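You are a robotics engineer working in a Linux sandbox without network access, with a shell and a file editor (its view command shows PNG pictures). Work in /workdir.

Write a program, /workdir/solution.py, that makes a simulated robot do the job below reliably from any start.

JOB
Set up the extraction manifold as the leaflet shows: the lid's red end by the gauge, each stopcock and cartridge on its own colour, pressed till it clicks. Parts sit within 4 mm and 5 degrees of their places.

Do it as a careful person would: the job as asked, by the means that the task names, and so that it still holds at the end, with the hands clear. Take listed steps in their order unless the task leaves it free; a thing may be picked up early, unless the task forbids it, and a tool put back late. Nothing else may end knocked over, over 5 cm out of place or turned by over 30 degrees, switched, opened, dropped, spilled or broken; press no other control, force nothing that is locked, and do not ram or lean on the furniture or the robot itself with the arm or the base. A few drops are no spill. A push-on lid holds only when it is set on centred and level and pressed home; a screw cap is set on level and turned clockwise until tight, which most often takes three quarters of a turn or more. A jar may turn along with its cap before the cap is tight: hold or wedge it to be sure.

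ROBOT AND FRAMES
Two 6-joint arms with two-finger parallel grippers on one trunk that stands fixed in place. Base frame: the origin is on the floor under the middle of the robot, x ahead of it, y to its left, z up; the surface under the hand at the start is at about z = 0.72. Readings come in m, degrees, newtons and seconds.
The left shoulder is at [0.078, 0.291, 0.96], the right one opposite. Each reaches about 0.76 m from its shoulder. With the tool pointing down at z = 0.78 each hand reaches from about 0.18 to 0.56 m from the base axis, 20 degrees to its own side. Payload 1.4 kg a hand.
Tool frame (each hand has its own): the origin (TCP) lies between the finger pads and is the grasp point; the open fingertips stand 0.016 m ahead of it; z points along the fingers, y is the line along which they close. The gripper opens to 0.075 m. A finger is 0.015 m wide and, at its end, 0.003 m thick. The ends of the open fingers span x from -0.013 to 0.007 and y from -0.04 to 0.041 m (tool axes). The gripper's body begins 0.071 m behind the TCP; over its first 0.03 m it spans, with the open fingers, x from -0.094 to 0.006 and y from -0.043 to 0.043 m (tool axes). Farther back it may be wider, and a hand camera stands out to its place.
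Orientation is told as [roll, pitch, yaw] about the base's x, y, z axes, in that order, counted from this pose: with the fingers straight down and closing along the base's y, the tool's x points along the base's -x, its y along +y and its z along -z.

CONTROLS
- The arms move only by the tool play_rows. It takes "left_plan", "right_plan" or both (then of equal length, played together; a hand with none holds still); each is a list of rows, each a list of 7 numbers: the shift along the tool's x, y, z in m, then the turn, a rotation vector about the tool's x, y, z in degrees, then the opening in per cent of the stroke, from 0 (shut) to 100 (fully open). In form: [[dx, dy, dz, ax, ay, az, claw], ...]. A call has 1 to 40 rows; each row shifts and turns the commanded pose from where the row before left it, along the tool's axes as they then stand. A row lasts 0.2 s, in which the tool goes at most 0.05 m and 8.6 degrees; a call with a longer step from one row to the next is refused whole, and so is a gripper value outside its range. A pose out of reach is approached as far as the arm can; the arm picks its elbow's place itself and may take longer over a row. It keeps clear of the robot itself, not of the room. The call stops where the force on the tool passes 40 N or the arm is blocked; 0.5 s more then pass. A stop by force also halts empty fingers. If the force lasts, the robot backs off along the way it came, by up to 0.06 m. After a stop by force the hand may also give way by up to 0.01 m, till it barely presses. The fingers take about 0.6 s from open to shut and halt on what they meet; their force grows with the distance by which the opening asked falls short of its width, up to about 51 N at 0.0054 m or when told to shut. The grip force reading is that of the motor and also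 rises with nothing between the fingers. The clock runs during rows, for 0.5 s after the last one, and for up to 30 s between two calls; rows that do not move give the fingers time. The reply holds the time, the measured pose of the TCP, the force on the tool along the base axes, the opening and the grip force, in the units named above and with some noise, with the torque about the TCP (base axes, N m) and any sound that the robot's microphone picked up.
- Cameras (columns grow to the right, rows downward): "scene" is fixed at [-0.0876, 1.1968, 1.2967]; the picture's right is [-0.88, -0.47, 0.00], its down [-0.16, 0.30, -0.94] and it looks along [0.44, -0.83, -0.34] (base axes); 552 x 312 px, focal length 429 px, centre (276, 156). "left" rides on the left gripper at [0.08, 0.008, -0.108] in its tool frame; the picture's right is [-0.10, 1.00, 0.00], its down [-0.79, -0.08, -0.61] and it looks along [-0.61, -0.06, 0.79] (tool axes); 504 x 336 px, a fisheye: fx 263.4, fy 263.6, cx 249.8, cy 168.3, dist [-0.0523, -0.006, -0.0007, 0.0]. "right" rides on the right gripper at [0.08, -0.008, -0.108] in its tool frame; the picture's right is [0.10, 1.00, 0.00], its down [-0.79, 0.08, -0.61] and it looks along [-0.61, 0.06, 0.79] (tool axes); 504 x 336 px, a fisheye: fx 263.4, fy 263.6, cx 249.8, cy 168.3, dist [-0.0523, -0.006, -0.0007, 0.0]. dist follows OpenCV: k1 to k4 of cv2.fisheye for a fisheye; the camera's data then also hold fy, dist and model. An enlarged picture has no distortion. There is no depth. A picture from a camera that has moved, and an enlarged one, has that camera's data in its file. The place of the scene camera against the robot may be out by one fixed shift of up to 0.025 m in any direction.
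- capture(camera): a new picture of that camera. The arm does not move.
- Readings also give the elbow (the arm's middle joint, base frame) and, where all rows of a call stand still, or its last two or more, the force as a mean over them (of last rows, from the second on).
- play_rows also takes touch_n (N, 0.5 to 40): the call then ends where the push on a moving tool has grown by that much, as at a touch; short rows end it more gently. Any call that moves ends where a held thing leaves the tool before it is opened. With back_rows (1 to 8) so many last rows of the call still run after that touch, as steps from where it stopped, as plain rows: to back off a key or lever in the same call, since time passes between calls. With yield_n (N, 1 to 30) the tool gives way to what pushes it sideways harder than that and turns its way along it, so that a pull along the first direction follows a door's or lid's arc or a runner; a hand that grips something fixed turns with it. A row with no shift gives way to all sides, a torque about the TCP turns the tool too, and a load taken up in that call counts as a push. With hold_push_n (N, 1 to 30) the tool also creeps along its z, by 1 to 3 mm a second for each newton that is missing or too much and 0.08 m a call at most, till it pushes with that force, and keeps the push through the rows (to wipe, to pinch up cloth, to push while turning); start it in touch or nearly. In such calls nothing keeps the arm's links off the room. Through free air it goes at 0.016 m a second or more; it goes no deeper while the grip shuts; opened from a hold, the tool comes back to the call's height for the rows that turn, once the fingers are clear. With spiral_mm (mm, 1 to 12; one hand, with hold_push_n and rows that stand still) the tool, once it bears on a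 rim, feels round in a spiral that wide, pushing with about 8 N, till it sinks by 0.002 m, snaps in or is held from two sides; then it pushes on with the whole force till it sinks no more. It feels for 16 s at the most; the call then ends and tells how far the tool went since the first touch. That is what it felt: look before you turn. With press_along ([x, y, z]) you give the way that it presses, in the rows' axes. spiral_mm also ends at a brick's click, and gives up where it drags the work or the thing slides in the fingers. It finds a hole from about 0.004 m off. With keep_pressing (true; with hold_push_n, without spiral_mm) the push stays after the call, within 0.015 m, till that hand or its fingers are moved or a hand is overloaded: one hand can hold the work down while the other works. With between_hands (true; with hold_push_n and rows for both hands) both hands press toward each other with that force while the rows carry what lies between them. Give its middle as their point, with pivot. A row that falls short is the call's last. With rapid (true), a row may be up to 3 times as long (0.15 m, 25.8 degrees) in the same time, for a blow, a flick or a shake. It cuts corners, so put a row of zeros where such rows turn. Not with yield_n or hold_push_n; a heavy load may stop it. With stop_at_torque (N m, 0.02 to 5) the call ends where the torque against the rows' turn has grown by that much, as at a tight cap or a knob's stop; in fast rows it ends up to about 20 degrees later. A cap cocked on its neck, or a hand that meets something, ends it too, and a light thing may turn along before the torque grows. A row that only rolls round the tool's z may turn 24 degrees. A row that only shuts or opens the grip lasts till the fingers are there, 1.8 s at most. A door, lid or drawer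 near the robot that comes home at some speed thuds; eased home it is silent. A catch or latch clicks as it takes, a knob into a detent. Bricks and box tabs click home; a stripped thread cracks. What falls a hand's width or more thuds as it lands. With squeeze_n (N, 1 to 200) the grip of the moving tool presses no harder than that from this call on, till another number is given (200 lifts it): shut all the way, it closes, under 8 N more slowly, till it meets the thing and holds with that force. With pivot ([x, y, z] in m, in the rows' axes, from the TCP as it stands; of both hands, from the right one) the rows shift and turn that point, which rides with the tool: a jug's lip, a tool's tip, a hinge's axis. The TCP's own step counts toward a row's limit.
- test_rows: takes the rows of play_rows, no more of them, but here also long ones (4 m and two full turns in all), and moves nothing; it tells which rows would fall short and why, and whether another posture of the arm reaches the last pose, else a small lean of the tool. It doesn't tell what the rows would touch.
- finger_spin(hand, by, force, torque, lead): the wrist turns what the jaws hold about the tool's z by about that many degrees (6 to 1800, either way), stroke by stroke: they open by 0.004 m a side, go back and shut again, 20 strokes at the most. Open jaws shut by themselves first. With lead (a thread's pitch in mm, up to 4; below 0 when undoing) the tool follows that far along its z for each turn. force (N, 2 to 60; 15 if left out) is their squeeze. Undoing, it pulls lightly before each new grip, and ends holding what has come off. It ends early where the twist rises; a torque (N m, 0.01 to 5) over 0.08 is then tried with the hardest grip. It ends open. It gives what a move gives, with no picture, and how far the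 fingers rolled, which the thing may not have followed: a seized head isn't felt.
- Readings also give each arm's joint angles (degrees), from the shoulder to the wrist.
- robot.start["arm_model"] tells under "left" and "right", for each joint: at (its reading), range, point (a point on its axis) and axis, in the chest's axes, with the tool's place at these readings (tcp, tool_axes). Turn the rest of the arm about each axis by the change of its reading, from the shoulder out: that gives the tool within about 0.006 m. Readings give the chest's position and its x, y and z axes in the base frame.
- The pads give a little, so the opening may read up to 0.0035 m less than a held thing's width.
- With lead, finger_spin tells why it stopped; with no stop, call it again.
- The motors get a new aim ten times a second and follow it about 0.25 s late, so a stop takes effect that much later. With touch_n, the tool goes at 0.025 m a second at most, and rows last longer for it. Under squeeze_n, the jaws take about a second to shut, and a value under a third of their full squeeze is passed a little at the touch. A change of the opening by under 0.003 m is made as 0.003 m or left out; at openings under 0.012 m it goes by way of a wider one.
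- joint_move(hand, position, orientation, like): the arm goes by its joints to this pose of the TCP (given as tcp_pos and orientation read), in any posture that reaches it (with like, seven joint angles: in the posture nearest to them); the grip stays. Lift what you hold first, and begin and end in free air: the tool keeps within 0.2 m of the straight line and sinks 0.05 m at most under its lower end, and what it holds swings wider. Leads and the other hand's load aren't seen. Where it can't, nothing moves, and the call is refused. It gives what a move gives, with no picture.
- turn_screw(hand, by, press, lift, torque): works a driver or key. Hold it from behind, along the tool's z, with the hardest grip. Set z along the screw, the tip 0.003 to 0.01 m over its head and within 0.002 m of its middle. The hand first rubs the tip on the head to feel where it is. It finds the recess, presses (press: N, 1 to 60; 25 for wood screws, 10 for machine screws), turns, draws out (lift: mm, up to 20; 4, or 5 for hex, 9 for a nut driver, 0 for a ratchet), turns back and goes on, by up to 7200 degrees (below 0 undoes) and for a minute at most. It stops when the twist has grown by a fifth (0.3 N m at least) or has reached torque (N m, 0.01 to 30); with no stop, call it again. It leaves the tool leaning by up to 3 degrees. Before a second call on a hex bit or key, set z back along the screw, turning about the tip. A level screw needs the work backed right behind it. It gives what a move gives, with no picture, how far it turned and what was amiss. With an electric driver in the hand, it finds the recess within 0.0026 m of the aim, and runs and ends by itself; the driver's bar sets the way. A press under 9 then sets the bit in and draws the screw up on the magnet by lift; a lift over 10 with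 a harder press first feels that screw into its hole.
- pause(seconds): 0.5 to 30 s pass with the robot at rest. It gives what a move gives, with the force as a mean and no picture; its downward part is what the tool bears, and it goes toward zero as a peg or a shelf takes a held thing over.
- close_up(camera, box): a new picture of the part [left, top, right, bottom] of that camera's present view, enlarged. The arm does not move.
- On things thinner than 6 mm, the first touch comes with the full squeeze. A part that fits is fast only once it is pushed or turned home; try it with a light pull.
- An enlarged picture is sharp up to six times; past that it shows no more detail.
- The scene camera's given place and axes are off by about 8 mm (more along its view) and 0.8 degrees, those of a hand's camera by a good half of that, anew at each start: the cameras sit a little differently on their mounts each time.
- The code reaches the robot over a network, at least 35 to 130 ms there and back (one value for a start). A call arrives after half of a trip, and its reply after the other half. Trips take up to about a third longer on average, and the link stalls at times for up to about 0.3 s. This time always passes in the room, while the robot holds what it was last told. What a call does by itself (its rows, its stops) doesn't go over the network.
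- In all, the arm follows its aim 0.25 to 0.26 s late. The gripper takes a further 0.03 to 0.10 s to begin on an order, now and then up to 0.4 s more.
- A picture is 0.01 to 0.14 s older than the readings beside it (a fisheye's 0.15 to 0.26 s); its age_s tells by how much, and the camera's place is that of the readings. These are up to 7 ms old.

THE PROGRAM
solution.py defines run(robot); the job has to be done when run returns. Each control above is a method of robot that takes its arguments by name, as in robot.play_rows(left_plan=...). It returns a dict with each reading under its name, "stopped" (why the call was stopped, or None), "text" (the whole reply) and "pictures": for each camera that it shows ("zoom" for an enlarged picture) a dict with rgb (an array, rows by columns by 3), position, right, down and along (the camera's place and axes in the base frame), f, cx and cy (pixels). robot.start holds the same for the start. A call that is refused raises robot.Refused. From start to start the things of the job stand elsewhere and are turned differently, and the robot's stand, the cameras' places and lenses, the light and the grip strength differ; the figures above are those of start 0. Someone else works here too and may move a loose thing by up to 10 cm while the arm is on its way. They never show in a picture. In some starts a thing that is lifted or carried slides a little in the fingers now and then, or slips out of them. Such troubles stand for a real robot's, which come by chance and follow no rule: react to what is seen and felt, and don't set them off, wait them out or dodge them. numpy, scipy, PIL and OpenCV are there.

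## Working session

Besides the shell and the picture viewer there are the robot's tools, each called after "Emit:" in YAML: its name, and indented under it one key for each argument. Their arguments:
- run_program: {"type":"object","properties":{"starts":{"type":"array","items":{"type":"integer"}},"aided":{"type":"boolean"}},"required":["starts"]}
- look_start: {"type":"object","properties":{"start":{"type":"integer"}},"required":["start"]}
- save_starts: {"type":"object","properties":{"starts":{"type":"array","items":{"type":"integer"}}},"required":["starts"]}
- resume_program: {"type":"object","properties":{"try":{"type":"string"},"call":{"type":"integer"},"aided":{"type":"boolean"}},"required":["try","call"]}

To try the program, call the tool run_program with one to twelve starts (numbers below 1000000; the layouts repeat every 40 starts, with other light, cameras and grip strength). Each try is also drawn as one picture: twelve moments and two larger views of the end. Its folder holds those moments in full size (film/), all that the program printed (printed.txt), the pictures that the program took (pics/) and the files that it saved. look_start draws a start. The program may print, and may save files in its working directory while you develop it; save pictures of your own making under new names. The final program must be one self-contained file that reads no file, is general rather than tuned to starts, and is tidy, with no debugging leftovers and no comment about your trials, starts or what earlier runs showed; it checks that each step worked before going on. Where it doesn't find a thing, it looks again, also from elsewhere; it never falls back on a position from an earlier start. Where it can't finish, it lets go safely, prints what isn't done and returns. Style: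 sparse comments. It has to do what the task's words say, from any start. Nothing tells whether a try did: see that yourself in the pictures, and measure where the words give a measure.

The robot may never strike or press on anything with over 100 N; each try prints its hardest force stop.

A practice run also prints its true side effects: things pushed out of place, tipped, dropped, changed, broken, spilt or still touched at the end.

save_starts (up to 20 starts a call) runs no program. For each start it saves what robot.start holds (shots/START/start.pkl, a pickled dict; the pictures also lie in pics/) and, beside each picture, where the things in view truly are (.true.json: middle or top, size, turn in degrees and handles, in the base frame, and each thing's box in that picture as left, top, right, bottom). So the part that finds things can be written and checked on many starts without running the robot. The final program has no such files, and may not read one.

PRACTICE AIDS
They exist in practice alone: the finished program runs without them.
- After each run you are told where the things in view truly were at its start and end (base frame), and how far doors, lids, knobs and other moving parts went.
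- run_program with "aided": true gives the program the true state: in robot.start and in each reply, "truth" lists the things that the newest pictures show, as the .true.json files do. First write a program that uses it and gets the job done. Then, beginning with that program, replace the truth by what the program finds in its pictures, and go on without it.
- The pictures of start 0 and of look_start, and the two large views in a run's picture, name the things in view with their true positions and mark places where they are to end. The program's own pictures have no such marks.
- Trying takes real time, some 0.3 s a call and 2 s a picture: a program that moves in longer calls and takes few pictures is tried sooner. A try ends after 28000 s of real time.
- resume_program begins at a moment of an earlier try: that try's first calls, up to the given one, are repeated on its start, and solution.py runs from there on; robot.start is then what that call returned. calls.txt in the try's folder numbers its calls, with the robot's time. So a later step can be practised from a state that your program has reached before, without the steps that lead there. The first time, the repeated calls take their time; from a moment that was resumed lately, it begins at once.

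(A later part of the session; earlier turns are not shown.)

```bash
cd /workdir; cat src/60_space.py src/62_grips.py src/64_routes.py
```

```text
# ---------------------------------------------------------------- keeping clear

def finger_back(z):
    return np.interp(-z, (-0.016, 0.037, 0.052), (-0.009, -0.052, -0.094))


def under_finger(points, margin=0.0):
    """Whether points in the tool frame lie within a finger's outline."""
    x, z = points[..., 0], points[..., 2]
    return (z < 0.016 + margin) & (x < 0.006 + margin) & (x > finger_back(z) - 1.3 * margin)


def hand_spheres():
    """Spheres that cover the shut hand, with a margin that grows away from the tips: x, y, z, radius, jaw."""
    spheres = []
    for z, count in (0.015, 3), (0.011, 3), (0.006, 4), (0, 4), (-0.008, 4), (-0.018, 4), (-0.03, 4), (-0.044, 4):
        r = np.interp(-z, (-0.015, 0.012, 0.052), (0.001, 0.0033, 0.011))
        spheres += [(x, jaw * r, z, 1.4 * r - 0.0004, jaw) for x in np.linspace(finger_back(z) + r, 0.006 - r, count) for jaw in (1, -1)]
    spheres += [(x, y, -0.068, 0.022, 0) for x in (-0.08, -0.056, -0.032, -0.008) for y in (-0.028, 0, 0.028)]
    spheres += [(-0.044, 0, z, 0.04, 0) for z in (-0.105, -0.135)]
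    return np.array(spheres + [(0.02, 0, -0.118, 0.015, 0), (0.045, 0, -0.118, 0.015, 0), (0.08, 0, -0.112, 0.032, 0)])


HAND = hand_spheres()
LINKS = np.array([(0, 0, 1, 0.048), (0, 1, 0, 0.048), (0.25, 0.75, 0, 0.045), (0.5, 0.5, 0, 0.045), (0.8, 0.2, 0, 0.05)])
BODY = Solids.join([box(DARK, 260, 760, 0, 1000, -10), box(DARK, 352, 870, 795, 852), box(DARK, 200, 300, 0, 1500, -60)])


def arm_spheres(arm, q, gap, load=np.zeros((0, 4))):
    """Centres and radii of spheres that cover the arm and its load, for a stack of postures."""
    origins, axes, T = chain(arm.side, q)
    motor = origins[:, 4:5] + 0.048 * SIDES[arm.side] * axes[:, 4:5]
    local = np.r_[HAND[:, :3], load[:, :3]] + np.r_[HAND[:, 4], 0 * load[:, 3]][:, None] * EY * np.reshape(gap, (-1, 1, 1)) / 2
    centres = np.concatenate([local @ T[:, :3, :3].transpose(0, 2, 1) + T[:, None, :3, 3], LINKS[:, :3] @ origins[:, 2:5], motor], 1)
    return apply(arm.base, centres), np.r_[HAND[:, 3], load[:, 3], LINKS[:, 3], 0.039]


def load_spheres(thing, grasp):
    """Spheres that cover a held thing, in the tool frame."""
    length, width, height = EXTENT[thing.kind]
    if thing.kind in LYING:
        points = [(0, 0, z, width / 2 + 0.002) for z in np.arange(width / 2, height, 0.01)]
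    else:
        points = [(x, y, 0.012, 0.014) for x in np.linspace(-1, 1, 11) * (length / 2 - 0.01) for y in np.array([-1, 0, 1]) * (width / 2 - 0.01)]
    points = np.array(points)
    return np.c_[apply(inv(grasp), points[:, :3]), points[:, 3]]


def load_of(arm):
    return load_spheres(arm.held, arm.grasp) if arm.held else np.zeros((0, 4))


def arm_solids(arm, q):
    """An arm in this posture as something to be kept well away from."""
    centres, radii = arm_spheres(arm, q[None], arm.gap)
    big = radii > 0.03
    return [solid(DARK, arm.fk(q) @ pose(None, (-0.04, 0, -0.035)), (65, 70, 60), False)] + [
        tube(DARK, r, z - r, z + r, x=x, y=y) for (x, y, z), r in zip(1000 * centres[0, big], 1000 * radii[big] + 20)]


def self_slack(arm, q):
    """How far the hand's camera stays from its own forearm."""
    origins, _, T = chain(arm.side, q)
    camera = T[..., :3, 3] + T[..., :3, :3] @ HAND[-1, :3]
    return norm(LINKS[1:, :3] @ origins[..., 2:5, :] - camera[..., None, :]).min(-1) - 0.08


def reachable(arm, T):
    """Joint angles for tool poses, and a slack that is negative where they can't be used."""
    q, slack = arm.ik(T)
    return q, np.minimum(slack - 3 * DEG, 5 * self_slack(arm, q))


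def posts_under(points):
    """Columns that stand in for whatever these landmarks are on."""
    tops = {}
    for x, y, z in 1000 * points:
        cell = round(x / 30), round(y / 30)
        tops[cell] = max(z, tops.get(cell, 0))
    return [tube(DARK, 24, 700, z + 10, x=30 * i, y=30 * j) for (i, j), z in tops.items()]


class Space:
    def __init__(self, groups):
        self.solids = Solids.join(groups)

    def clearance(self, centres, radii, cap=0.02):
        """For each set of spheres, the least distance to a solid, up to the cap."""
        P = centres.reshape(-1, 3).astype(np.float32)
        r = np.tile(radii, len(centres)).astype(np.float32)
        low, high = (P - r[:, None] - cap).T.copy(), (P + r[:, None] + cap).T.copy()
        gaps = np.full(len(P), cap, np.float32)
        for T, size, rounded in zip(self.solids.pose, self.solids.size, self.solids.round):
            size = np.array([size[:2].max(), size[:2].max(), size[2]]) if rounded else size
            least, most = T[:3, 3] - abs(T[:3, :3]) @ size, T[:3, 3] + abs(T[:3, :3]) @ size
            near = np.flatnonzero((low[2] < most[2]) & (low[0] < most[0]) & (high[0] > least[0]) & (low[1] < most[1]) & (high[1] > least[1]))
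            if len(near):
                local = (P[near] - T[:3, 3]) @ T[:3, :3]
                out = np.c_[norm(local[:, :2]), abs(local[:, 2])] - size[1:] if rounded else abs(local) - size
                gaps[near] = np.minimum(gaps[near], norm(np.maximum(out, 0)) + np.minimum(out.max(1), 0) - r[near])
        return gaps.reshape(centres.shape[:2]).min(1)


def headroom(centres, radii):
    return (centres[..., 2] - radii).min(-1) - TABLE


def raised(arm, q):
    """This posture, and others that hold the hand higher."""
    T = arm.fk(q)
    inward = unit((shoulder(arm.side) - T[:3, 3]) * (1, 1, 0))
    shifts = np.array([h * (EZ + r * inward) for h in (0.03, 0.06, 0.1, 0.15, 0.2) for r in (0, 0.7)])
    above, slack = reachable(arm, shifted(T, shifts))
    swung = q - np.outer((7, 14, 22, 32), (0, DEG, 0, 0, 0, 0))
    return np.r_[[q], above[(slack > 0) & (abs(above - q).max(1) < 1)], swung]


def span(a, b):
    """Roughly the farthest that any part of the arm goes between two postures."""
    return norm((b - a) * (0.55, 0.5, 0.4, 0.25, 0.2, 0.15))


def clear_path(arm, start, goal, space, gap, load):
    """Postures to pass on the way to the goal, clear of what is known and above what may have been moved."""
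    def measure(q):
        centres, radii = arm_spheres(arm, q, gap, load)
        height = headroom(centres, radii)
        return np.minimum(space.clearance(centres, radii, 0.03), height), height, arm.fk(q)[:, :3, 3]

    def shortfall(a, b):
        q = np.linspace(a, b, int(span(a, b) / 0.02) + 2)
        room, height, tcp = measure(q)
        away = tcp[:, None] - end_tcp
        wanted = np.minimum((end_room - 0.003 + 0.15 * norm(away)).min(1), 0.025)
        high = np.minimum((end_height - 0.01 + 1.5 * np.maximum(norm(away[..., :2]) - 0.04, 0)).min(1), 0.135)
        return max((wanted - room).max(), 0.1 * (high - height).max(), -self_slack(arm, q).min(), 0)

    end_room, end_height, end_tcp = measure(np.array([start, goal]))
    ups = [(q, shortfall(start, q)) for q in raised(arm, start)]
    downs = [(q, shortfall(goal, q)) for q in raised(arm, goal)]
    ways = sorted(((span(start, a) + span(a, b) + span(b, goal) + 100 * max(up, down), a, b, max(up, down))
                   for (a, up), (b, down) in product(ups, downs)), key=lambda way: way[0])
    least, path = 0.012, None
    for _, a, b, short in ways:
        if short < least:
            short = max(short, shortfall(a, b))
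            if short < least:
                least, path = short - 0.001, [a, b, goal]
    return path


def vantages(arm, point):
    """Postures from which the hand's camera sees a point well clear of the fingers, and the camera's places."""
    azimuth, elevation, roll, away = np.array(list(product(
        np.arange(0, 360, 15) * DEG, np.array([15, 25, 35, 50, 65, 80]) * DEG, np.arange(0, 360, 30) * DEG, (0.2, 0.27, 0.35, 0.45)))).T
    R = turn(2, azimuth) @ turn(1, math.pi / 2 + elevation) @ turn(2, roll)
    eyes = point - away[:, None] * R[:, :, 2]
    q, slack = reachable(arm, pose(R @ turn(0, -17 * DEG), eyes) @ inv(arm.mount))
    return q[slack > 0], eyes[slack > 0]


def in_sight(eyes, point, centres, radii):
    """Whether the lines from the eyes to the point pass all these spheres."""
    way = eyes - point
    t = np.clip((centres - point) @ way.T / (way ** 2).sum(1), 0, 1)
    return (norm(point + t[..., None] * way - centres[:, None]) > radii[:, None]).all(0)
# ---------------------------------------------------------------- choosing grips

TURNS = 48
PUSH = 16
TILTS = (-120, -105, -90, -75, -60, -50, -42, -30, -15, 0, 15, 30, 45, 55, 62, 70, 80, 90, 105, 120, 132)
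PADS = np.array([-0.002, 0, 0.01])
TIP_CORNERS = np.array([[0.0055, 0, 0.016], [-0.009, 0, 0.016]])
# Where a part may be pinched: the stretch of its axis, its width there, heights, depth of the axis in the fingers, cost.
LUER = (1, 9), 4.7, (-2, 1), 4.2, 2
PINCHES = {
    "vial": [((0, 92), 16, (72, 82), 7, 0), ((0, 92), 16, (15, 45), 7, 1)],
    "stopcock": [((9, 41), 13, (31, 36, 38.5, 42.5), 6, 0), ((9, 41), 13, (38.5,), 3.4, 2.5), LUER],
    "cartridge": [((12, 71), 15, (20, 28, 37, 45, 53), 7.8, 0), ((12, 71), 15, (28, 50), 4.2, 2.5), LUER],
}
RING = np.array([heading(a) for a in np.arange(0, 360, 10) * DEG])
KNOBS = {
    "vial": np.zeros((0, 3)),
    "stopcock": np.r_[list(product((-1.7, 1.7), (-12, -9), np.linspace(13, 27, 5))), 6.4 * RING + 9 * EZ] / 1000,
    "cartridge": np.r_[10.5 * RING + 72 * EZ, 7.4 * RING + 12 * EZ, 4 * RING + 9 * EZ] / 1000,
}
SPINS = pose(turn(2, np.arange(TURNS) * 2 * math.pi / TURNS))


@dataclass
class Grips:
    """Tool poses in a thing's frame; those of a round part are each tried at all turns about its axis."""
    pose: np.ndarray
    width: np.ndarray
    cost: np.ndarray
    becomes: np.ndarray
    spins: np.ndarray


def tilt_of(grasp):
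    return math.atan2(-grasp[2, 0], -grasp[2, 2])


def contact(kind, grasp, span):
    """How much of this stretch of the axis lies between the pads."""
    axis = np.arange(*span, 0.5)[:, None] * EZ / 1000
    return under_finger(apply(inv(grasp), axis), -0.001).sum() * 0.0005


def fouls(kind, grasps, width):
    """Whether the pads would meet a handle or a flange first."""
    back = inv(grasps)
    knobs = KNOBS[kind] @ np.swapaxes(back[..., :3, :3], -1, -2) + back[..., None, :3, 3]
    return (under_finger(knobs, 0.0015) & (abs(knobs[..., 1]) > width[..., None] / 2 + 0.0002)).any(-1)


@cache
def grips_for(kind):
    if kind not in PINCHES:
        return bar_grips(kind)
    found = []
    for (span, width, heights, depth, base), tilt in product(PINCHES[kind], np.array(TILTS) * DEG):
        along = np.array([math.sin(tilt), 0, math.cos(tilt)])
        across = cross(along, EY) * (1 if tilt >= 0 else -1)
        pad = along * (along @ (-0.002, 0, 0.011)) + across * ((TIP_CORNERS @ across).max() - depth / 1000)
        R = turn(1, -tilt) @ DOWN
        for height in heights if abs(tilt) > 48 * DEG or not base else ():
            grasp = pose(R, height / 1000 * EZ - R @ pad)
            length = contact(kind, grasp, span)
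            if length >= min(0.0062, width / 1000 - 0.001) and not fouls(kind, SPINS @ grasp, np.array(width / 1000)).all():
                cost = base + max(0.011 - length, 0) * 120 + min(max(tilt - 45 * DEG, -0.7 * tilt, 0), 0.8) * 0.8
                found.append((grasp, width / 1000, cost, len(found)))
    if kind == "stopcock":
        # End to end, which serves to lay it down elsewhere.
        for side, x in product((1, -1), (0.001, -0.002, -0.0045)):
            R = turn(0, side * math.pi / 2)
            found.append((pose(R, 0.0205 * EZ - R @ (x, 0, 0.0115)), 0.041, 1 + 200 * abs(x + 0.002), len(found)))
    return Grips(*map(np.array, zip(*found)), SPINS)


def bar_grips(kind):
    """Pinches across the carrier's top deck or the lid's bar; one that leans becomes square as the fingers shut."""
    width, depth = {"carrier": (0.032, 0.012), "lid": (0.028, 0.0145)}[kind]
    found = []
    for x, tilt, side, k in product(np.arange(-1, 2) * 0.02, np.r_[-30:51:10, 55] * DEG, (0, math.pi), range(-3, 4)):
        lean = 6 * k * DEG
        R = turn(0, lean) @ turn(2, side) @ turn(1, -tilt) @ DOWN
        tip = TIP_CORNERS.mean(0) - 0.005 * EZ
        lowest = ((TIP_CORNERS - tip) @ R[2]).min()
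        if kind == "lid":
            lowest -= abs(math.sin(lean)) * (width / 2 + 0.005)
        place = (x, 0, EXTENT[kind][2] - depth - lowest) - R @ tip
        found.append((pose(R, place), width, (x / 0.025) ** 2 + abs(tilt) + (lean / (12 * DEG)) ** 2, len(found) - k))
    return Grips(*map(np.array, zip(*found)), SPINS[:1])


@dataclass(eq=False)
class Station:
    """A place where a thing can rest: in what (None for the bench), where in it, and how deep."""
    host: Thing
    local: np.ndarray
    depth: float = 0.0
    cost: float = 0.0
    free_turn: bool = True
    clicks: bool = False
    drop: float = 0.0

    @property
    def pose(self):
        return self.host.pose @ self.local if self.host else self.local

    @property
    def seat(self):
        return shifted(self.pose, -self.drop * EZ)

    @property
    def mouth(self):
        return apply(self.pose, self.depth * EZ)

    @property
    def lift(self):
        return self.depth + 0.018

    @property
    def upright(self):
        return self.pose[2, 2] > 0.7

    def holds(self, thing):
        miss, lean, big = thing.at() - self.seat[:3, 3], norm(cross(thing.axis, self.pose[:3, 2])), thing.kind in SIGNS
        return (thing.host is self.host and thing.fast >= self.clicks and norm(miss[:2]) < 0.012
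                and miss[2] < (0.008 if big else 0.0055) and lean < (3.5 if big else 8) * DEG)


def opening(kind, width, upright):
    """The least gap with which the fingers come and go."""
    return np.maximum(width, 0.021 * (upright and kind == "cartridge")) + (0.005 if kind in PINCHES else 0.008)


def hardest_push(arm, q):
    """The downward push at which the command would lie so far beyond the tool that the arm counts as blocked."""
    J = jacobian(arm.side, q, PADS)
    give = J[..., 2, :] / STIFFNESS
    lead = (J @ give[..., None])[..., 0]
    spare = np.where(give > 0, q - LOW, HIGH - q) / (abs(give) + 1e-9)
    return np.minimum(np.minimum(0.095 / norm(lead[..., :3]), 14.5 * DEG / norm(lead[..., 3:])), spare.min(-1))


def visit_costs(arm, kind, grips, station, space, per_metre=0.0, grace=0.0):
    """The cost of each grip, at each turn, on a thing at this station; infinite where it can't be had.

    A grace of 1 waives the margins, for a thing that is already in hand."""
    T = station.pose @ grips.spins @ grips.pose[:, None]
    gap = np.broadcast_to(opening(kind, grips.width, station.upright)[:, None], T.shape[:2])
    tips = T[..., 2, 3] + (T[..., 2, :3] @ TIP_CORNERS.T).min(-1) - abs(T[..., 2, 1]) * (gap / 2 + 0.002)
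    which = np.flatnonzero((tips > TABLE + 0.0003 - 0.005 * grace) & (T[..., 2, 2] < 0.1 + 0.2 * grace))
    T, gap = T.reshape(-1, 4, 4)[which], gap.ravel()[which]
    q, slack = reachable(arm, T)
    above, spare = reachable(arm, shifted(T, station.lift * EZ))
    slack = np.minimum(slack, spare)
    costs = np.full(tips.size, np.inf)
    keep = (slack > -3.5 * DEG * grace) & (abs(above - q).max(-1, initial=0) < 1)
    if keep.any():
        centres, radii = arm_spheres(arm, q[keep], gap[keep])
        clear = np.minimum(space.clearance(centres, radii, 0.008), space.clearance(centres + 0.02 * EZ, radii, 0.008))
        cost = 1.5 * np.maximum(1 - slack[keep] / (8 * DEG), 0) ** 2 + 1.5 * np.exp(-np.maximum(clear, -0.01) / 0.002)
        cost += 0.15 * q[keep, 5] ** 2 + per_metre * span(q[keep], arm.q)
        if station.clicks:
            cost += np.maximum(PUSH - hardest_push(arm, q[keep]), 0) ** 2 / 8
        costs[which[keep]] = np.where((clear > -0.004 - 0.001 * grace) & (headroom(centres, radii) > -0.005 * grace), cost, np.inf)
    return costs.reshape(tips.shape)
# ------------------------------------------------- routes from a thing's place to its goal

RELAY = 3.0
# Heights at which a fingertip catches behind the bar of a big thing.
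HOOKS = {"lid": (0.018, 0.025), "carrier": (0.055,)}
CHANCE = np.random.default_rng(1)


@dataclass
class Leg:
    """One pick and one put."""
    cost: float
    arm: Arm
    grasp: np.ndarray
    hold: np.ndarray
    width: float
    station: Station


def squared(place):
    """A round part's pose without its turn about its axis, and that turn in steps."""
    R = frame_along(place[:3, 2], EX if place[2, 2] > 0.7 else EZ)
    return pose(R, place[:3, 3]), round(yaw_of(R.T @ place[:3, :3]) / (2 * math.pi) * TURNS)


def route(thing, goals, relays, arms, space, whim=0.0, limit=np.inf):
    """The first leg of the cheapest way to a goal; relays() gives places to set the thing down between.

    Whim adds that much chance to the costs, so that a grip that failed is not tried for ever.
    The first pick may cost no more than the limit."""
    kind, grips = thing.kind, grips_for(thing.kind)
    turns = len(grips.spins)
    here, roll = squared(thing.pose) if turns > 1 else (thing.pose, 0)
    own = grips.cost[:, None] + np.zeros(turns)
    if turns > 1:
        own += np.where(fouls(kind, grips.spins @ grips.pose[:, None], grips.width[:, None]), np.inf, 0)
    picks = [own + np.roll(visit_costs(arm, kind, grips, Station(None, here, thing.depth), space, 0.3), -roll, 1) for arm in arms]
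    picks = np.where(np.array(picks) < limit + whim, picks, np.inf) + whim * CHANCE.random(np.shape(picks))
    if not np.isfinite(picks).any():
        return None

    def table(station):
        return np.array([visit_costs(arm, kind, grips, station, space) for arm in arms])

    tables = [table(goal)[:, grips.becomes] for goal in goals]
    puts = [goal.cost + (t.min(-1, keepdims=True) + 0 * own.clip(0, 1) if goal.free_turn else t) for goal, t in zip(goals, tables)]
    stations = list(goals)
    if np.min(np.array(puts) + picks) > np.min(picks) + RELAY + 1:
        stops = [(s, t) for s in relays() for t in [table(s)] if np.isfinite(t).any()]
        shift = (np.arange(turns) + np.arange(turns)[:, None]) % turns
        for _ in range(2):
            onward = own + np.min(puts, 0)
            puts, stations = puts[:len(goals)], list(goals)
            for station, t in stops:
                # What it costs to get on from the relay, for each turn that the thing may be left in.
                rolled = t[..., shift]
                value = (rolled + onward[:, :, None]).min((0, 1, 3))
                if np.isfinite(value).any():
                    puts.append(RELAY + station.cost + (rolled + value[:, None]).min(2)[:, grips.becomes])
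                    stations.append(replace(station, cost=np.minimum(value - value.min(), 5)))
    total = np.array(puts) + picks
    s, a, g, f = np.unravel_index(total.argmin(), total.shape)
    if np.isfinite(total.min()):
        return Leg(total.min(), arms[a], *(grips.spins[f] @ grips.pose[[g, grips.becomes[g]]]), grips.width[g], stations[s])
    return None


def free_spots(thing, space, count):
    """Places on the bench, well apart, where the thing could lie clear of everything."""
    spheres = load_spheres(thing, np.eye(4))
    grid = product(np.arange(0.29, 0.66, 0.025), np.arange(-0.35, 0.4, 0.025), np.arange(0, 360, 30) * DEG)
    if thing.kind in LYING:
        places = np.array([squared(laid(thing.kind, 0, *spot, 0, TABLE).pose)[0] for spot in grid])
    else:
        places = np.array([flat(x, y, TABLE, yaw) for x, y, yaw in grid])
    centres = spheres[:, :3] @ places[:, :3, :3].transpose(0, 2, 1) + places[:, None, :3, 3]
    room = np.minimum(space.clearance(centres, spheres[:, 3], 0.035), centres[..., 0].min(1) - 0.245)
    middles = centres.mean(1)
    worth = np.where(room > 0.012, 6 * room - norm(middles[:, :2] - (0.35, 0)), -np.inf)
    spots = []
    for _ in range(count):
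        k = worth.argmax()
        if np.isfinite(worth[k]):
            spots.append(Station(None, places[k], 0, 30 * (0.035 - room[k])))
            alike = (places[:, :3, :3] * places[k, :3, :3]).sum((1, 2)) > 2.9
            worth[alike & (norm(middles - middles[k]) < 0.07)] = -np.inf
    return spots


def shove_poses(thing, way):
    """Tool poses that have the shut fingertips just behind the thing, or behind its bar, and their costs."""
    azimuth, tilt, roll, behind, height = np.array(list(product(
        np.arange(0, 360, 30) * DEG, np.arange(0, 61, 15) * DEG, np.arange(0, 360, 30) * DEG,
        (0.016, 0.022, 0.029, 0.037, 0.048), HOOKS.get(thing.kind, [0.002])))).T
    R = turn(2, azimuth) @ turn(1, -tilt) @ turn(2, roll) @ DOWN
    tips = thing.centre - behind[:, None] * way - R @ TIP_CORNERS.mean(0)
    tips[:, 2] = thing.corners[:, 2].min() + height - (R[:, 2] @ TIP_CORNERS.T).min(1)
    return pose(R, tips), tilt + 30 * behind + 50 * height


def plan_shove(thing, arms, space):
    """Which arm shoves the thing to more room or within reach: its first pose, the way and the length."""
    spheres, big = load_spheres(thing, inv(thing.pose)), thing.kind in HOOKS
    ways = [way for way in RING if not big or abs(way @ thing.pose[:3, 1]) > 0.85]
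    shifts = np.array([length * way for way in ways for length in (0, 0.015, 0.03, 0.045, 0.06)]).reshape(-1, 5, 3)
    room = space.clearance(spheres[:, :3] + shifts.reshape(-1, 1, 3), spheres[:, 3], 0.035).reshape(-1, 5)
    far = np.min([abs(norm(thing.centre + shifts - shoulder(arm.side)) - 0.45) for arm in arms], 0)
    worth = (0.5 if big else 6) * room - far + 0.01 * CHANCE.random(room.shape)
    worth[np.minimum.accumulate(room, 1) < np.minimum(room[:, :1], 0.012) - 0.001] = -np.inf
    for i, k in np.argwhere(worth > worth[:, :1] + 0.012)[np.argsort(-worth[worth > worth[:, :1] + 0.012])][:30]:
        starts, costs = shove_poses(thing, ways[i])
        choices = []
        for arm in arms:
            q, slack = reachable(arm, np.array([shifted(starts, shift) for shift in (0 * EZ, shifts[i, k], 0.025 * EZ)]))
            fit = np.flatnonzero((slack.min(0) > 0) & (np.ptp(q, axis=0).max(1) < 0.7))
            if len(fit):
                first, last = (arm_spheres(arm, postures[fit], 0) for postures in q[:2])
                clear = np.minimum(np.minimum(space.clearance(*first), space.clearance(*last)), headroom(*first) + 0.004)
                cost = costs[fit] + 2 * np.exp(-clear / 0.003) + np.exp(-slack.min(0)[fit] / (4 * DEG))
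                cost[(clear < 0) | (Space([thing.hull]).clearance(*first) < 0.002)] = np.inf
                choices += [(cost.min(), arm, starts[fit[cost.argmin()]])] * bool(np.isfinite(cost.min()))
        if choices:
            return *min(choices, key=lambda choice: choice[0])[1:], ways[i], norm(shifts[i, k]) + 0.005
    raise Stuck(f"the {thing} can't be reached")
```

```bash
cd /workdir; cat src/70_bench.py src/72_eyes.py
```

```text
# ---------------------------------------------------------------- what the robot knows of the bench

SURVEY = np.array([
    (57, 48, 48, 80, 122, 31), (50, 20, 100, 45, 115, -10), (57, -10, 141, 19, 134, -69), (45, 25, 96, 60, 130, -107),
    (23, 18, 92, 54, 99, -104), (5, 0, 100, 72, 88, -15), (-29, -25, 145, 39, 60, 106), (-28, 6, 116, 37, 61, 108),
    (-41, 19, 99, 55, 55, 70), (-50, 0, 105, 68, 70, 0)]) * DEG
PARKED = np.array([-50, -22, 112, 75, 90, 0]) * DEG
PARTS = ("stopcock", "cartridge")


class Bench:
    def __init__(self, robot):
        self.robot = robot
        self.arms = [Arm(robot, side) for side in SIDES]
        self.arms[0].other, self.arms[1].other = self.arms[::-1]
        self.things, self.posts, self.marks = [], [], np.zeros((0, 3))

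    def the(self, kind, colour=UNKNOWN):
        return next((t for t in self.things if t.kind == kind and t.colour == colour), None)

    def others(self, *these):
        return [t for t in self.things if t not in these and not t.lost]

    def space(self, *without, arm=None):
        """All that is in the way but these things; given an arm, the other arm too."""
        other = arm_solids(arm.other, arm.other.q) if arm else []
        return Space([BODY] + [t.hull for t in self.others(*without)] + self.posts + other)

    def stack(self, thing):
        """The thing and all that rests on it."""
        return [thing] + [u for t in self.things if t.host is thing for u in self.stack(t)]

    def relocate(self, thing, place):
        change = place @ inv(thing.pose)
        for t in self.stack(thing):
            t.pose = change @ t.pose

    # -- pictures

    def view(self, picture, arm):
        other = arm.other
        centres, radii = arm_spheres(other, other.q[None], other.gap)
        return View(picture, arm, (centres[0], radii + 0.001))

    def picture(self, arm):
        return self.view(self.robot.capture(camera=arm.side)["pictures"][arm.side], arm)

    def zoom(self, arm, points, margin):
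        """An enlarged picture of these points and a margin round them."""
        local = apply(inv(arm.tool @ arm.mount), points)
        pixels = arm.lens.project(local)
        low, high = pixels.min(0), pixels.max(0)
        size = max((high - low).max() + 2 * margin * arm.lens.f[0] / norm(local).mean(), 84)
        if size > 260:
            return self.picture(arm)
        corner = np.clip((low + high - size) / 2, 0, arm.lens.size - size - 1)
        box = [int(v) for v in (*corner, *(corner + size))]
        return self.view(self.robot.close_up(camera=arm.side, box=box)["pictures"]["zoom"], arm)

    # -- the first look round

    def survey(self):
        views = [View(self.robot.start["pictures"][arm.side], arm) for arm in self.arms]
        for arm in self.arms:
            arm.anchor()
        for goals in zip(SURVEY, SURVEY[::-1]):
            before = [arm.motor for arm in self.arms]
            play({arm: arm.rows(arm.aims_for(arm.joint_path(q, arm.q, 1) + [q] * 2)) for arm, q in zip(self.arms, goals)})
            for arm, motor in zip(self.arms, before):
                arm.learn(motor)
                views.append(self.picture(arm))
        self.interpret(views)

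    def interpret(self, views):
        marks = calibrate(self.arms, views)
        for arm in self.arms:
            arm.cast = bench_cast([v for v in views if v.arm is arm])
        overhead = Overhead(views, BENCH)
        for kind in SIGNS:
            found = find_big(kind, overhead, self.things)
            if found and found.quality > 0.3:
                self.things.append(found.thing)
        for colour in range(6):
            fits = find_lying(PARTS, colour, overhead, self.things)
            for kind in PARTS:
                if self.the(kind + " rack"):
                    fits += find_standing(kind, colour, overhead, self.the(kind + " rack"), self.things)
                found = best([f for f in fits if f.thing.kind == kind and f.thing.centre[0] < 0.7])
                if found and found.quality > 0.35:
                    self.things.append(found.thing)
        self.level(views, marks)
        self.count_vials()
        self.marks = marks[(marks > (0.24, -0.9, TABLE + 0.012)).all(1) & (marks < (0.95, 0.9, 1.05)).all(1)]
        self.fence()

    def count_vials(self):
        rack = self.the("vial rack")
        if rack and not rack.lost and not self.the("vial"):
            self.things += [Thing("vial", rack.pose @ flat(x, 0, SEAT["vial"], 0), UNKNOWN, rack, SUNK["vial"]) for x in row(0.04)]

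    def fence(self):
        """Landmarks that belong to none of the job's things are kept away from."""
        self.posts = []
        self.marks = self.marks[self.space().clearance(self.marks[:, None], np.zeros(1), 0.03) > 0.025]
        self.posts = posts_under(self.marks)

    def level(self, views, marks):
        """Turns the robot's frame so that what rests on the bench rests at its height."""
        feet = [t.at() for t in self.things if t.kind in SIGNS]
        for part in (t for t in self.things if t.axis[2] < 0.5):
            loose = spread_matrix((0.005, 0.01, 0.01), (0.3, 0.01, 0.6), frame_along(part.axis, EZ))
            part.pose = fit([part], loose, best_views(part, views, 8), self.others(part), 0.003).thing.pose
            feet += [part.at(LYING[part.kind][0]) - LYING[part.kind][1] * EZ] * 2
        middle = np.array([0.45, 0, TABLE])
        feet = np.array(feet).reshape(-1, 3) - middle
        X = np.c_[feet[:, :2], np.ones(len(feet))]
        by_x, by_y, height = np.linalg.solve(X.T @ X + np.diag([0.01, 0.01, 0.1]), X.T @ feet[:, 2])
        change = shifted(turned(np.eye(4), (-by_y, by_x, 0), middle), -height * EZ)
        marks[:] = apply(change, marks)
        for arm in self.arms:
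            arm.base = change @ arm.base
        for thing in self.things:
            thing.pose = rested(replace(thing, pose=change @ thing.pose))


def rested(thing):
    """The nearest pose in which the thing rests on the bench or stands in its rack."""
    if thing.kind in LYING and thing.axis[2] < 0.7:
        x, y, _ = thing.at(LYING[thing.kind][0])
        roll = yaw_of(frame_along(thing.axis, EZ).T @ thing.pose[:3, :3])
        return laid(thing.kind, thing.colour, x, y, math.atan2(thing.axis[1], thing.axis[0]), roll, TABLE).pose
    return flat(*thing.centre[:2], TABLE + SEAT.get(thing.kind, 0), yaw_of(thing.pose))
# ---------------------------------------------------------------- moving the arms, and looking again

GOOD = {"tank": 0.25, "carrier": 0.45, "lid": 0.45, "vial": 0.35, "stopcock": 0.4, "cartridge": 0.4,
        "vial rack": 0.3, "stopcock rack": 0.3, "cartridge rack": 0.3}
LOOKOUTS = np.array([(x, y, TABLE) for x in (0.35, 0.57) for y in (-0.46, -0.22, 0.02, 0.26, 0.5)])
RETREATS = PARKED + np.outer((75, 50, 25, 0), (DEG, 0, 0, 0, 0, 0))


class Barred(Failed):
    """No way was found for the arm, and it has not moved."""


class Missing(Failed):
    def __init__(self, thing):
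        super().__init__(f"the {thing} is not where it was")
        thing.lost = True


def resting(thing):
    """How well the pose of a thing at rest is known, as seen from a hand."""
    spin = 0.3 if thing.kind == "stopcock" else 0.01
    if thing.kind not in LYING:
        return spread_matrix((0.004, 0.004, 0.003), (0.007, 0.007, 0.02))
    if thing.upright:
        return spread_matrix((0.004, 0.004, 0.003), (0.025, 0.025, spin))
    return spread_matrix((0.003, 0.006, 0.006), (0.2, 0.015, spin), frame_along(thing.axis, EZ))


def in_hand(arm):
    """A held thing lies midway between the pads, and may have slid or swung along them."""
    prior = spread_matrix((0.003, 0.0006, 0.003), (0.02, 0.08, 0.02), arm.tool[:3, :3])
    if arm.held.kind == "stopcock":
        spin = np.outer(*[np.r_[0, 0, 0, arm.held.axis]] * 2)
        prior = (np.eye(6) - spin) @ prior @ (np.eye(6) - spin) + spin / 0.2 ** 2
    lever = np.eye(6)
    lever[:3, 3:] = -skew(apply(arm.tool, PADS) - arm.held.centre)
    return lever.T @ prior @ lever


def trusted(found):
    return found.quality > GOOD[found.thing.kind]


def fit_pair(groups, priors, views, others, anchor, finder):
    """Fits two groups of things in the views of one or both hands; the anchor group ties the cameras together."""
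    def place(k, seen_in):
        found = finder(groups[k], priors[k], seen_in, others + groups[1 - k])
        if trusted(found):
            groups[k] = [t.moved(found.thing.pose @ inv(groups[k][0].pose)) for t in groups[k]]

    groups, views = list(groups), list(views)
    place(anchor, views[-1:])
    if len(views) > 1:
        seen = locate(groups[anchor], spread_matrix(0.004, 0.01), views[:1], others + groups[1 - anchor])
        views[0] = views[0].moved(inv(seen.change))
    place(1 - anchor, views)
    return fit_all(groups, priors + [LOOSE, FIXED][-len(views):], views, others, 0.002)


class Eyes(Bench):
    def go(self, arm, goal, gap=None):
        around = self.space(arm.held, arm=arm), max(arm.gap, gap or 0), load_of(arm)
        for stops in [arm.q, goal], *([arm.q, hub, goal] for hub in RETREATS):
            legs = [clear_path(arm, a, b, *around) for a, b in zip(stops, stops[1:])]
            if all(legs):
                break
        else:
            raise Barred("no free way for the arm")
        path = [arm.q]
        for q in sum(legs, []):
            if span(path[-1], q) > 0:
                path += arm.joint_path(q, path[-1], 0.8 if arm.weight else 1.1) + [q]
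        note("travel", arm.side, len(path), goal / DEG)
        aims, before = arm.aims_for(path[1:] + [goal]), arm.motor
        rows = arm.rows(aims[:len(aims) // 2])
        if gap and not arm.held:
            arm.set_gap(gap)
        if play({arm: rows + arm.rows(aims[len(aims) // 2:])}):
            raise Failed("the arm was stopped on its way")
        if abs(arm.stray).max() > 2.2 * DEG:
            arm.anchor()
            arm.follow([goal], False)
        else:
            arm.learn(before)
        note("arrived", (arm.q - goal) / DEG)

    def travel(self, arm, goal, gap=None):
        """Takes the arm through free air to these joint angles; the other arm makes way."""
        other = arm.other
        sweep = arm_spheres(arm, np.linspace(arm.q, goal, 12), max(arm.gap, gap or 0), load_of(arm))
        clear = (q for q in [other.q, *RETREATS] if Space(arm_solids(other, q)).clearance(*sweep, 0.04).min() > 0.028)
        aside = next(clear, PARKED)
        if span(other.q, aside) > 0.03:
            self.go(other, aside)
        self.go(arm, goal, gap)

    def withdraw(self, arm):
        """Lifts the hand straight up till it is clear of everything."""
        heights = np.arange(0, 0.15, 0.01)
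        q, slack = reachable(arm, shifted(arm.tool, heights[:, None] * EZ))
        spheres = arm_spheres(arm, q, arm.gap, load_of(arm))
        tight = (self.space(arm.held).clearance(*spheres) < 0.008) | (headroom(*spheres) < 0.04)
        if tight[0]:
            arm.rise(heights[tight & (slack > -3 * DEG)].max(initial=0) + 0.01)

    def watch(self, arms, point, worth):
        """Takes one of these hands to the worthiest place from which its camera sees the point."""
        choices = []
        for arm in arms:
            other, camera = arm.other, arm.tool @ arm.mount
            q, eyes = vantages(arm, point)
            if unit(apply(inv(camera), point)) @ (0, -0.3, 0.95) > 0.95:
                q, eyes = np.r_[q, [arm.q]], np.r_[eyes, [camera[:3, 3]]]
            score = worth(eyes - point) - 0.3 * span(q, arm.q) + 0.15 * (span(q, arm.q) == 0)
            centres, radii = arm_spheres(other, other.q[None], other.gap)
            for spot in point + np.outer((0, 0.012), EZ):
                score -= 0.7 * (self.space(other.held).solids.cast(spot, unit(eyes - spot))[0] < norm(eyes - spot))
            order = np.argsort(-score)
            order = order[in_sight(eyes[order], point, centres[0], radii + 0.003)][:600]
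            score[order] -= 0.4 * ~in_sight(eyes[order], point + 0.012 * EZ, centres[0], radii + 0.001)
            order = order[np.argsort(-score[order])][:300]
            if len(order):
                spheres = arm_spheres(arm, q[order], arm.gap if arm.held else STROKE, load_of(arm))
                room = self.space(arm.held, arm=arm).clearance(*spheres, 0.04)
                choices += [(score[k], arm, q[k]) for k in order[(room > 0.03) & (headroom(*spheres) > 0.12)][:48:8]]
        for score, arm, q in sorted(choices, key=lambda choice: -choice[0]):
            note("watch", arm.side, score)
            with suppress(Barred):
                if span(q, arm.q) > 0:
                    (self.go if arm.other.held else self.travel)(arm, q, STROKE)
                return arm
        return None

    # -- measuring

    def forget_corrections(self):
        for arm in self.arms:
            arm.correct(-arm.bias)

    def adopt(self, thing, place, arms):
        """Takes over a measured pose. A small shift is put down to the arms; returns their correction."""
        shift = replace(thing, pose=place).centre - thing.centre
        excess = shift * (1, 1, 0) * max(1 - 0.004 / (norm(shift[:2]) + 1e-9), 0)
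        self.relocate(thing, shifted(place, -shift))
        self.relocate(thing.root, shifted(thing.root.pose, excess))
        for arm in arms:
            arm.correct(excess - shift)
        return pose(None, excess - shift)

    def spot(self, arm, thing, earlier=()):
        """Checks a resting thing's pose from where the hand is."""
        views = [*earlier, self.zoom(arm, thing.corners, 0.015)]
        found = pinpoint([thing], resting(thing), views, self.others(thing))
        note_fit("spot", [thing], [found], self.others(thing))
        if not trusted(found):
            raise Missing(thing)
        return views[-1].moved(self.adopt(thing, found.thing.pose, [arm]))

    def check_hold(self, arm):
        thing = arm.held
        found = locate([thing], in_hand(arm), [self.zoom(arm, thing.corners, 0.01)], self.others(thing))
        note_fit("hold", [thing], [found], self.others(thing))
        if trusted(found):
            arm.hold(thing, found.thing.pose)

    def sight(self, arm, helper, thing, station):
        """Measures a thing and its station's host in the same pictures, and returns the thing's pose if it was seen."""
        host, points = station.host, np.r_[thing.corners, [station.mouth]]
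        groups = [[thing], [host.host, host] if host.kind == "stopcock" else [host]]
        host, others = groups[1][0], self.others(*groups[0], *groups[1])
        priors = [in_hand(arm) if arm.held else resting(thing), resting(host)]
        views = [self.zoom(a, points, 0.015) for a in (helper, arm) if a]
        tries = []
        for anchor in [0] if host.kind == "tank" else [1, 0]:
            if not tries or any(len(s) > 40 and s.mean() < 0.4 for found in tries[0] for s in found.scores):
                tries.append(fit_pair(groups, priors, views, others, anchor, locate if arm.held else pinpoint))
        fits = max(tries, key=lambda pair: pair[0].quality + pair[1].quality)
        note_fit("sight", [thing, host], fits, others, groups[1][1:])
        if fits[1].quality < 0.7 * GOOD[host.kind] and (host.kind != "tank" or sum(map(len, fits[1].scores)) > 60):
            raise Missing(host)
        if trusted(fits[0]) and arm.held:
            if station.free_turn and thing.kind in LYING:
                station.local = station.local @ flat(0, 0, 0, spin_between(thing.pose, fits[0].thing.pose))
            arm.hold(thing, fits[0].thing.pose)
        if helper:
            helper.correct(apply(fits[0].views[0].pose @ inv(views[0].pose), station.mouth) - station.mouth)
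        correction = self.adopt(host, fits[1].thing.pose, [a for a in (helper, arm) if a]) if trusted(fits[1]) else np.eye(4)
        return correction @ fits[0].thing.pose if trusted(fits[0]) else None

    # -- searching

    def search(self, thing, holes=()):
        """Looks for a lost thing: where it last was, then all over the bench. A stack is told by its top."""
        stack = self.stack(thing)
        for t in stack:
            t.lost = False
        thing = max((t for t in stack if t.kind in SIGNS), key=lambda t: t.centre[2], default=thing)
        thing.lost, last = True, thing.centre * (1, 1, 0) + TABLE * EZ
        arms = [arm for arm in self.arms if not arm.weight]
        for point in [last, *sorted(LOOKOUTS, key=lambda p: norm(p - last))]:
            views = []
            for angle in np.array([0, 120, 240]) * DEG:
                aside = heading(angle + math.atan2(point[1], point[0]))
                arm = self.watch(arms, point + 0.05 * aside + 0.05 * EZ, lambda way: -6 * norm(way - 0.1 * aside - 0.26 * EZ))
                if arm:
                    views.append(self.picture(arm))
            found = views and self.recognise(thing, holes, views, point)
            note_search(thing, found, views, self.others(thing))
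            if found and found.quality > GOOD[thing.kind] + 0.05:
                moved = thing.root if thing.kind in SIGNS and thing.depth and thing.host and found.thing.host else thing
                self.relocate(moved, found.thing.pose @ inv(thing.pose) @ moved.pose)
                thing.host, thing.depth, thing.lost = found.thing.host, found.thing.depth, False
                self.count_vials()
                self.fence()
                return
        raise Stuck(f"the {thing} is nowhere to be seen")

    def recognise(self, thing, holes, views, point):
        def overhead(floor=TABLE):
            half = 0.25 if thing.kind in SIGNS or thing.host else 0.18
            return Overhead(views, (point[:2] - half, point[:2] + half), floor)

        def big(one, floor=TABLE):
            found = find_big(one.kind, overhead(floor), [t for t in self.others(*self.stack(one.root)) if t.kind in SIGNS])
            if found and one.kind not in ("lid", "tank") and found.thing.pose[:3, 0] @ one.pose[:3, 0] < 0:
                found.thing.pose = found.thing.pose @ flat(0, 0, 0, math.pi)
            if found and floor > TABLE:
                found.thing.host, found.thing.depth = one.host, one.depth
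            return found

        others, fits = self.others(*self.stack(thing)), []
        if thing.kind in SIGNS:
            fits += [big(thing, floor) for floor in [TABLE] + [thing.at()[2]] * bool(thing.host)]
        else:
            rack = thing.host and "rack" in thing.host.kind and big(thing.host)
            if rack and trusted(rack):
                self.relocate(thing.host, rack.thing.pose)
            lid = self.the("lid")
            for floor in [TABLE] + [lid.at(0.015)[2]] * bool(lid and norm((lid.centre - point)[:2]) < 0.2):
                fits += find_lying([thing.kind], thing.colour, overhead(floor), others)
        for hole in (h for h in holes if norm((h.mouth - point)[:2]) < 0.2):
            guess = Thing(thing.kind, hole.seat, thing.colour, hole.host, hole.depth + hole.drop)
            fits.append(pinpoint([guess], resting(guess), views, others))
        return best([f for f in fits if f and all(norm(t.centre - f.thing.centre) > 0.01 for t in others)])
```

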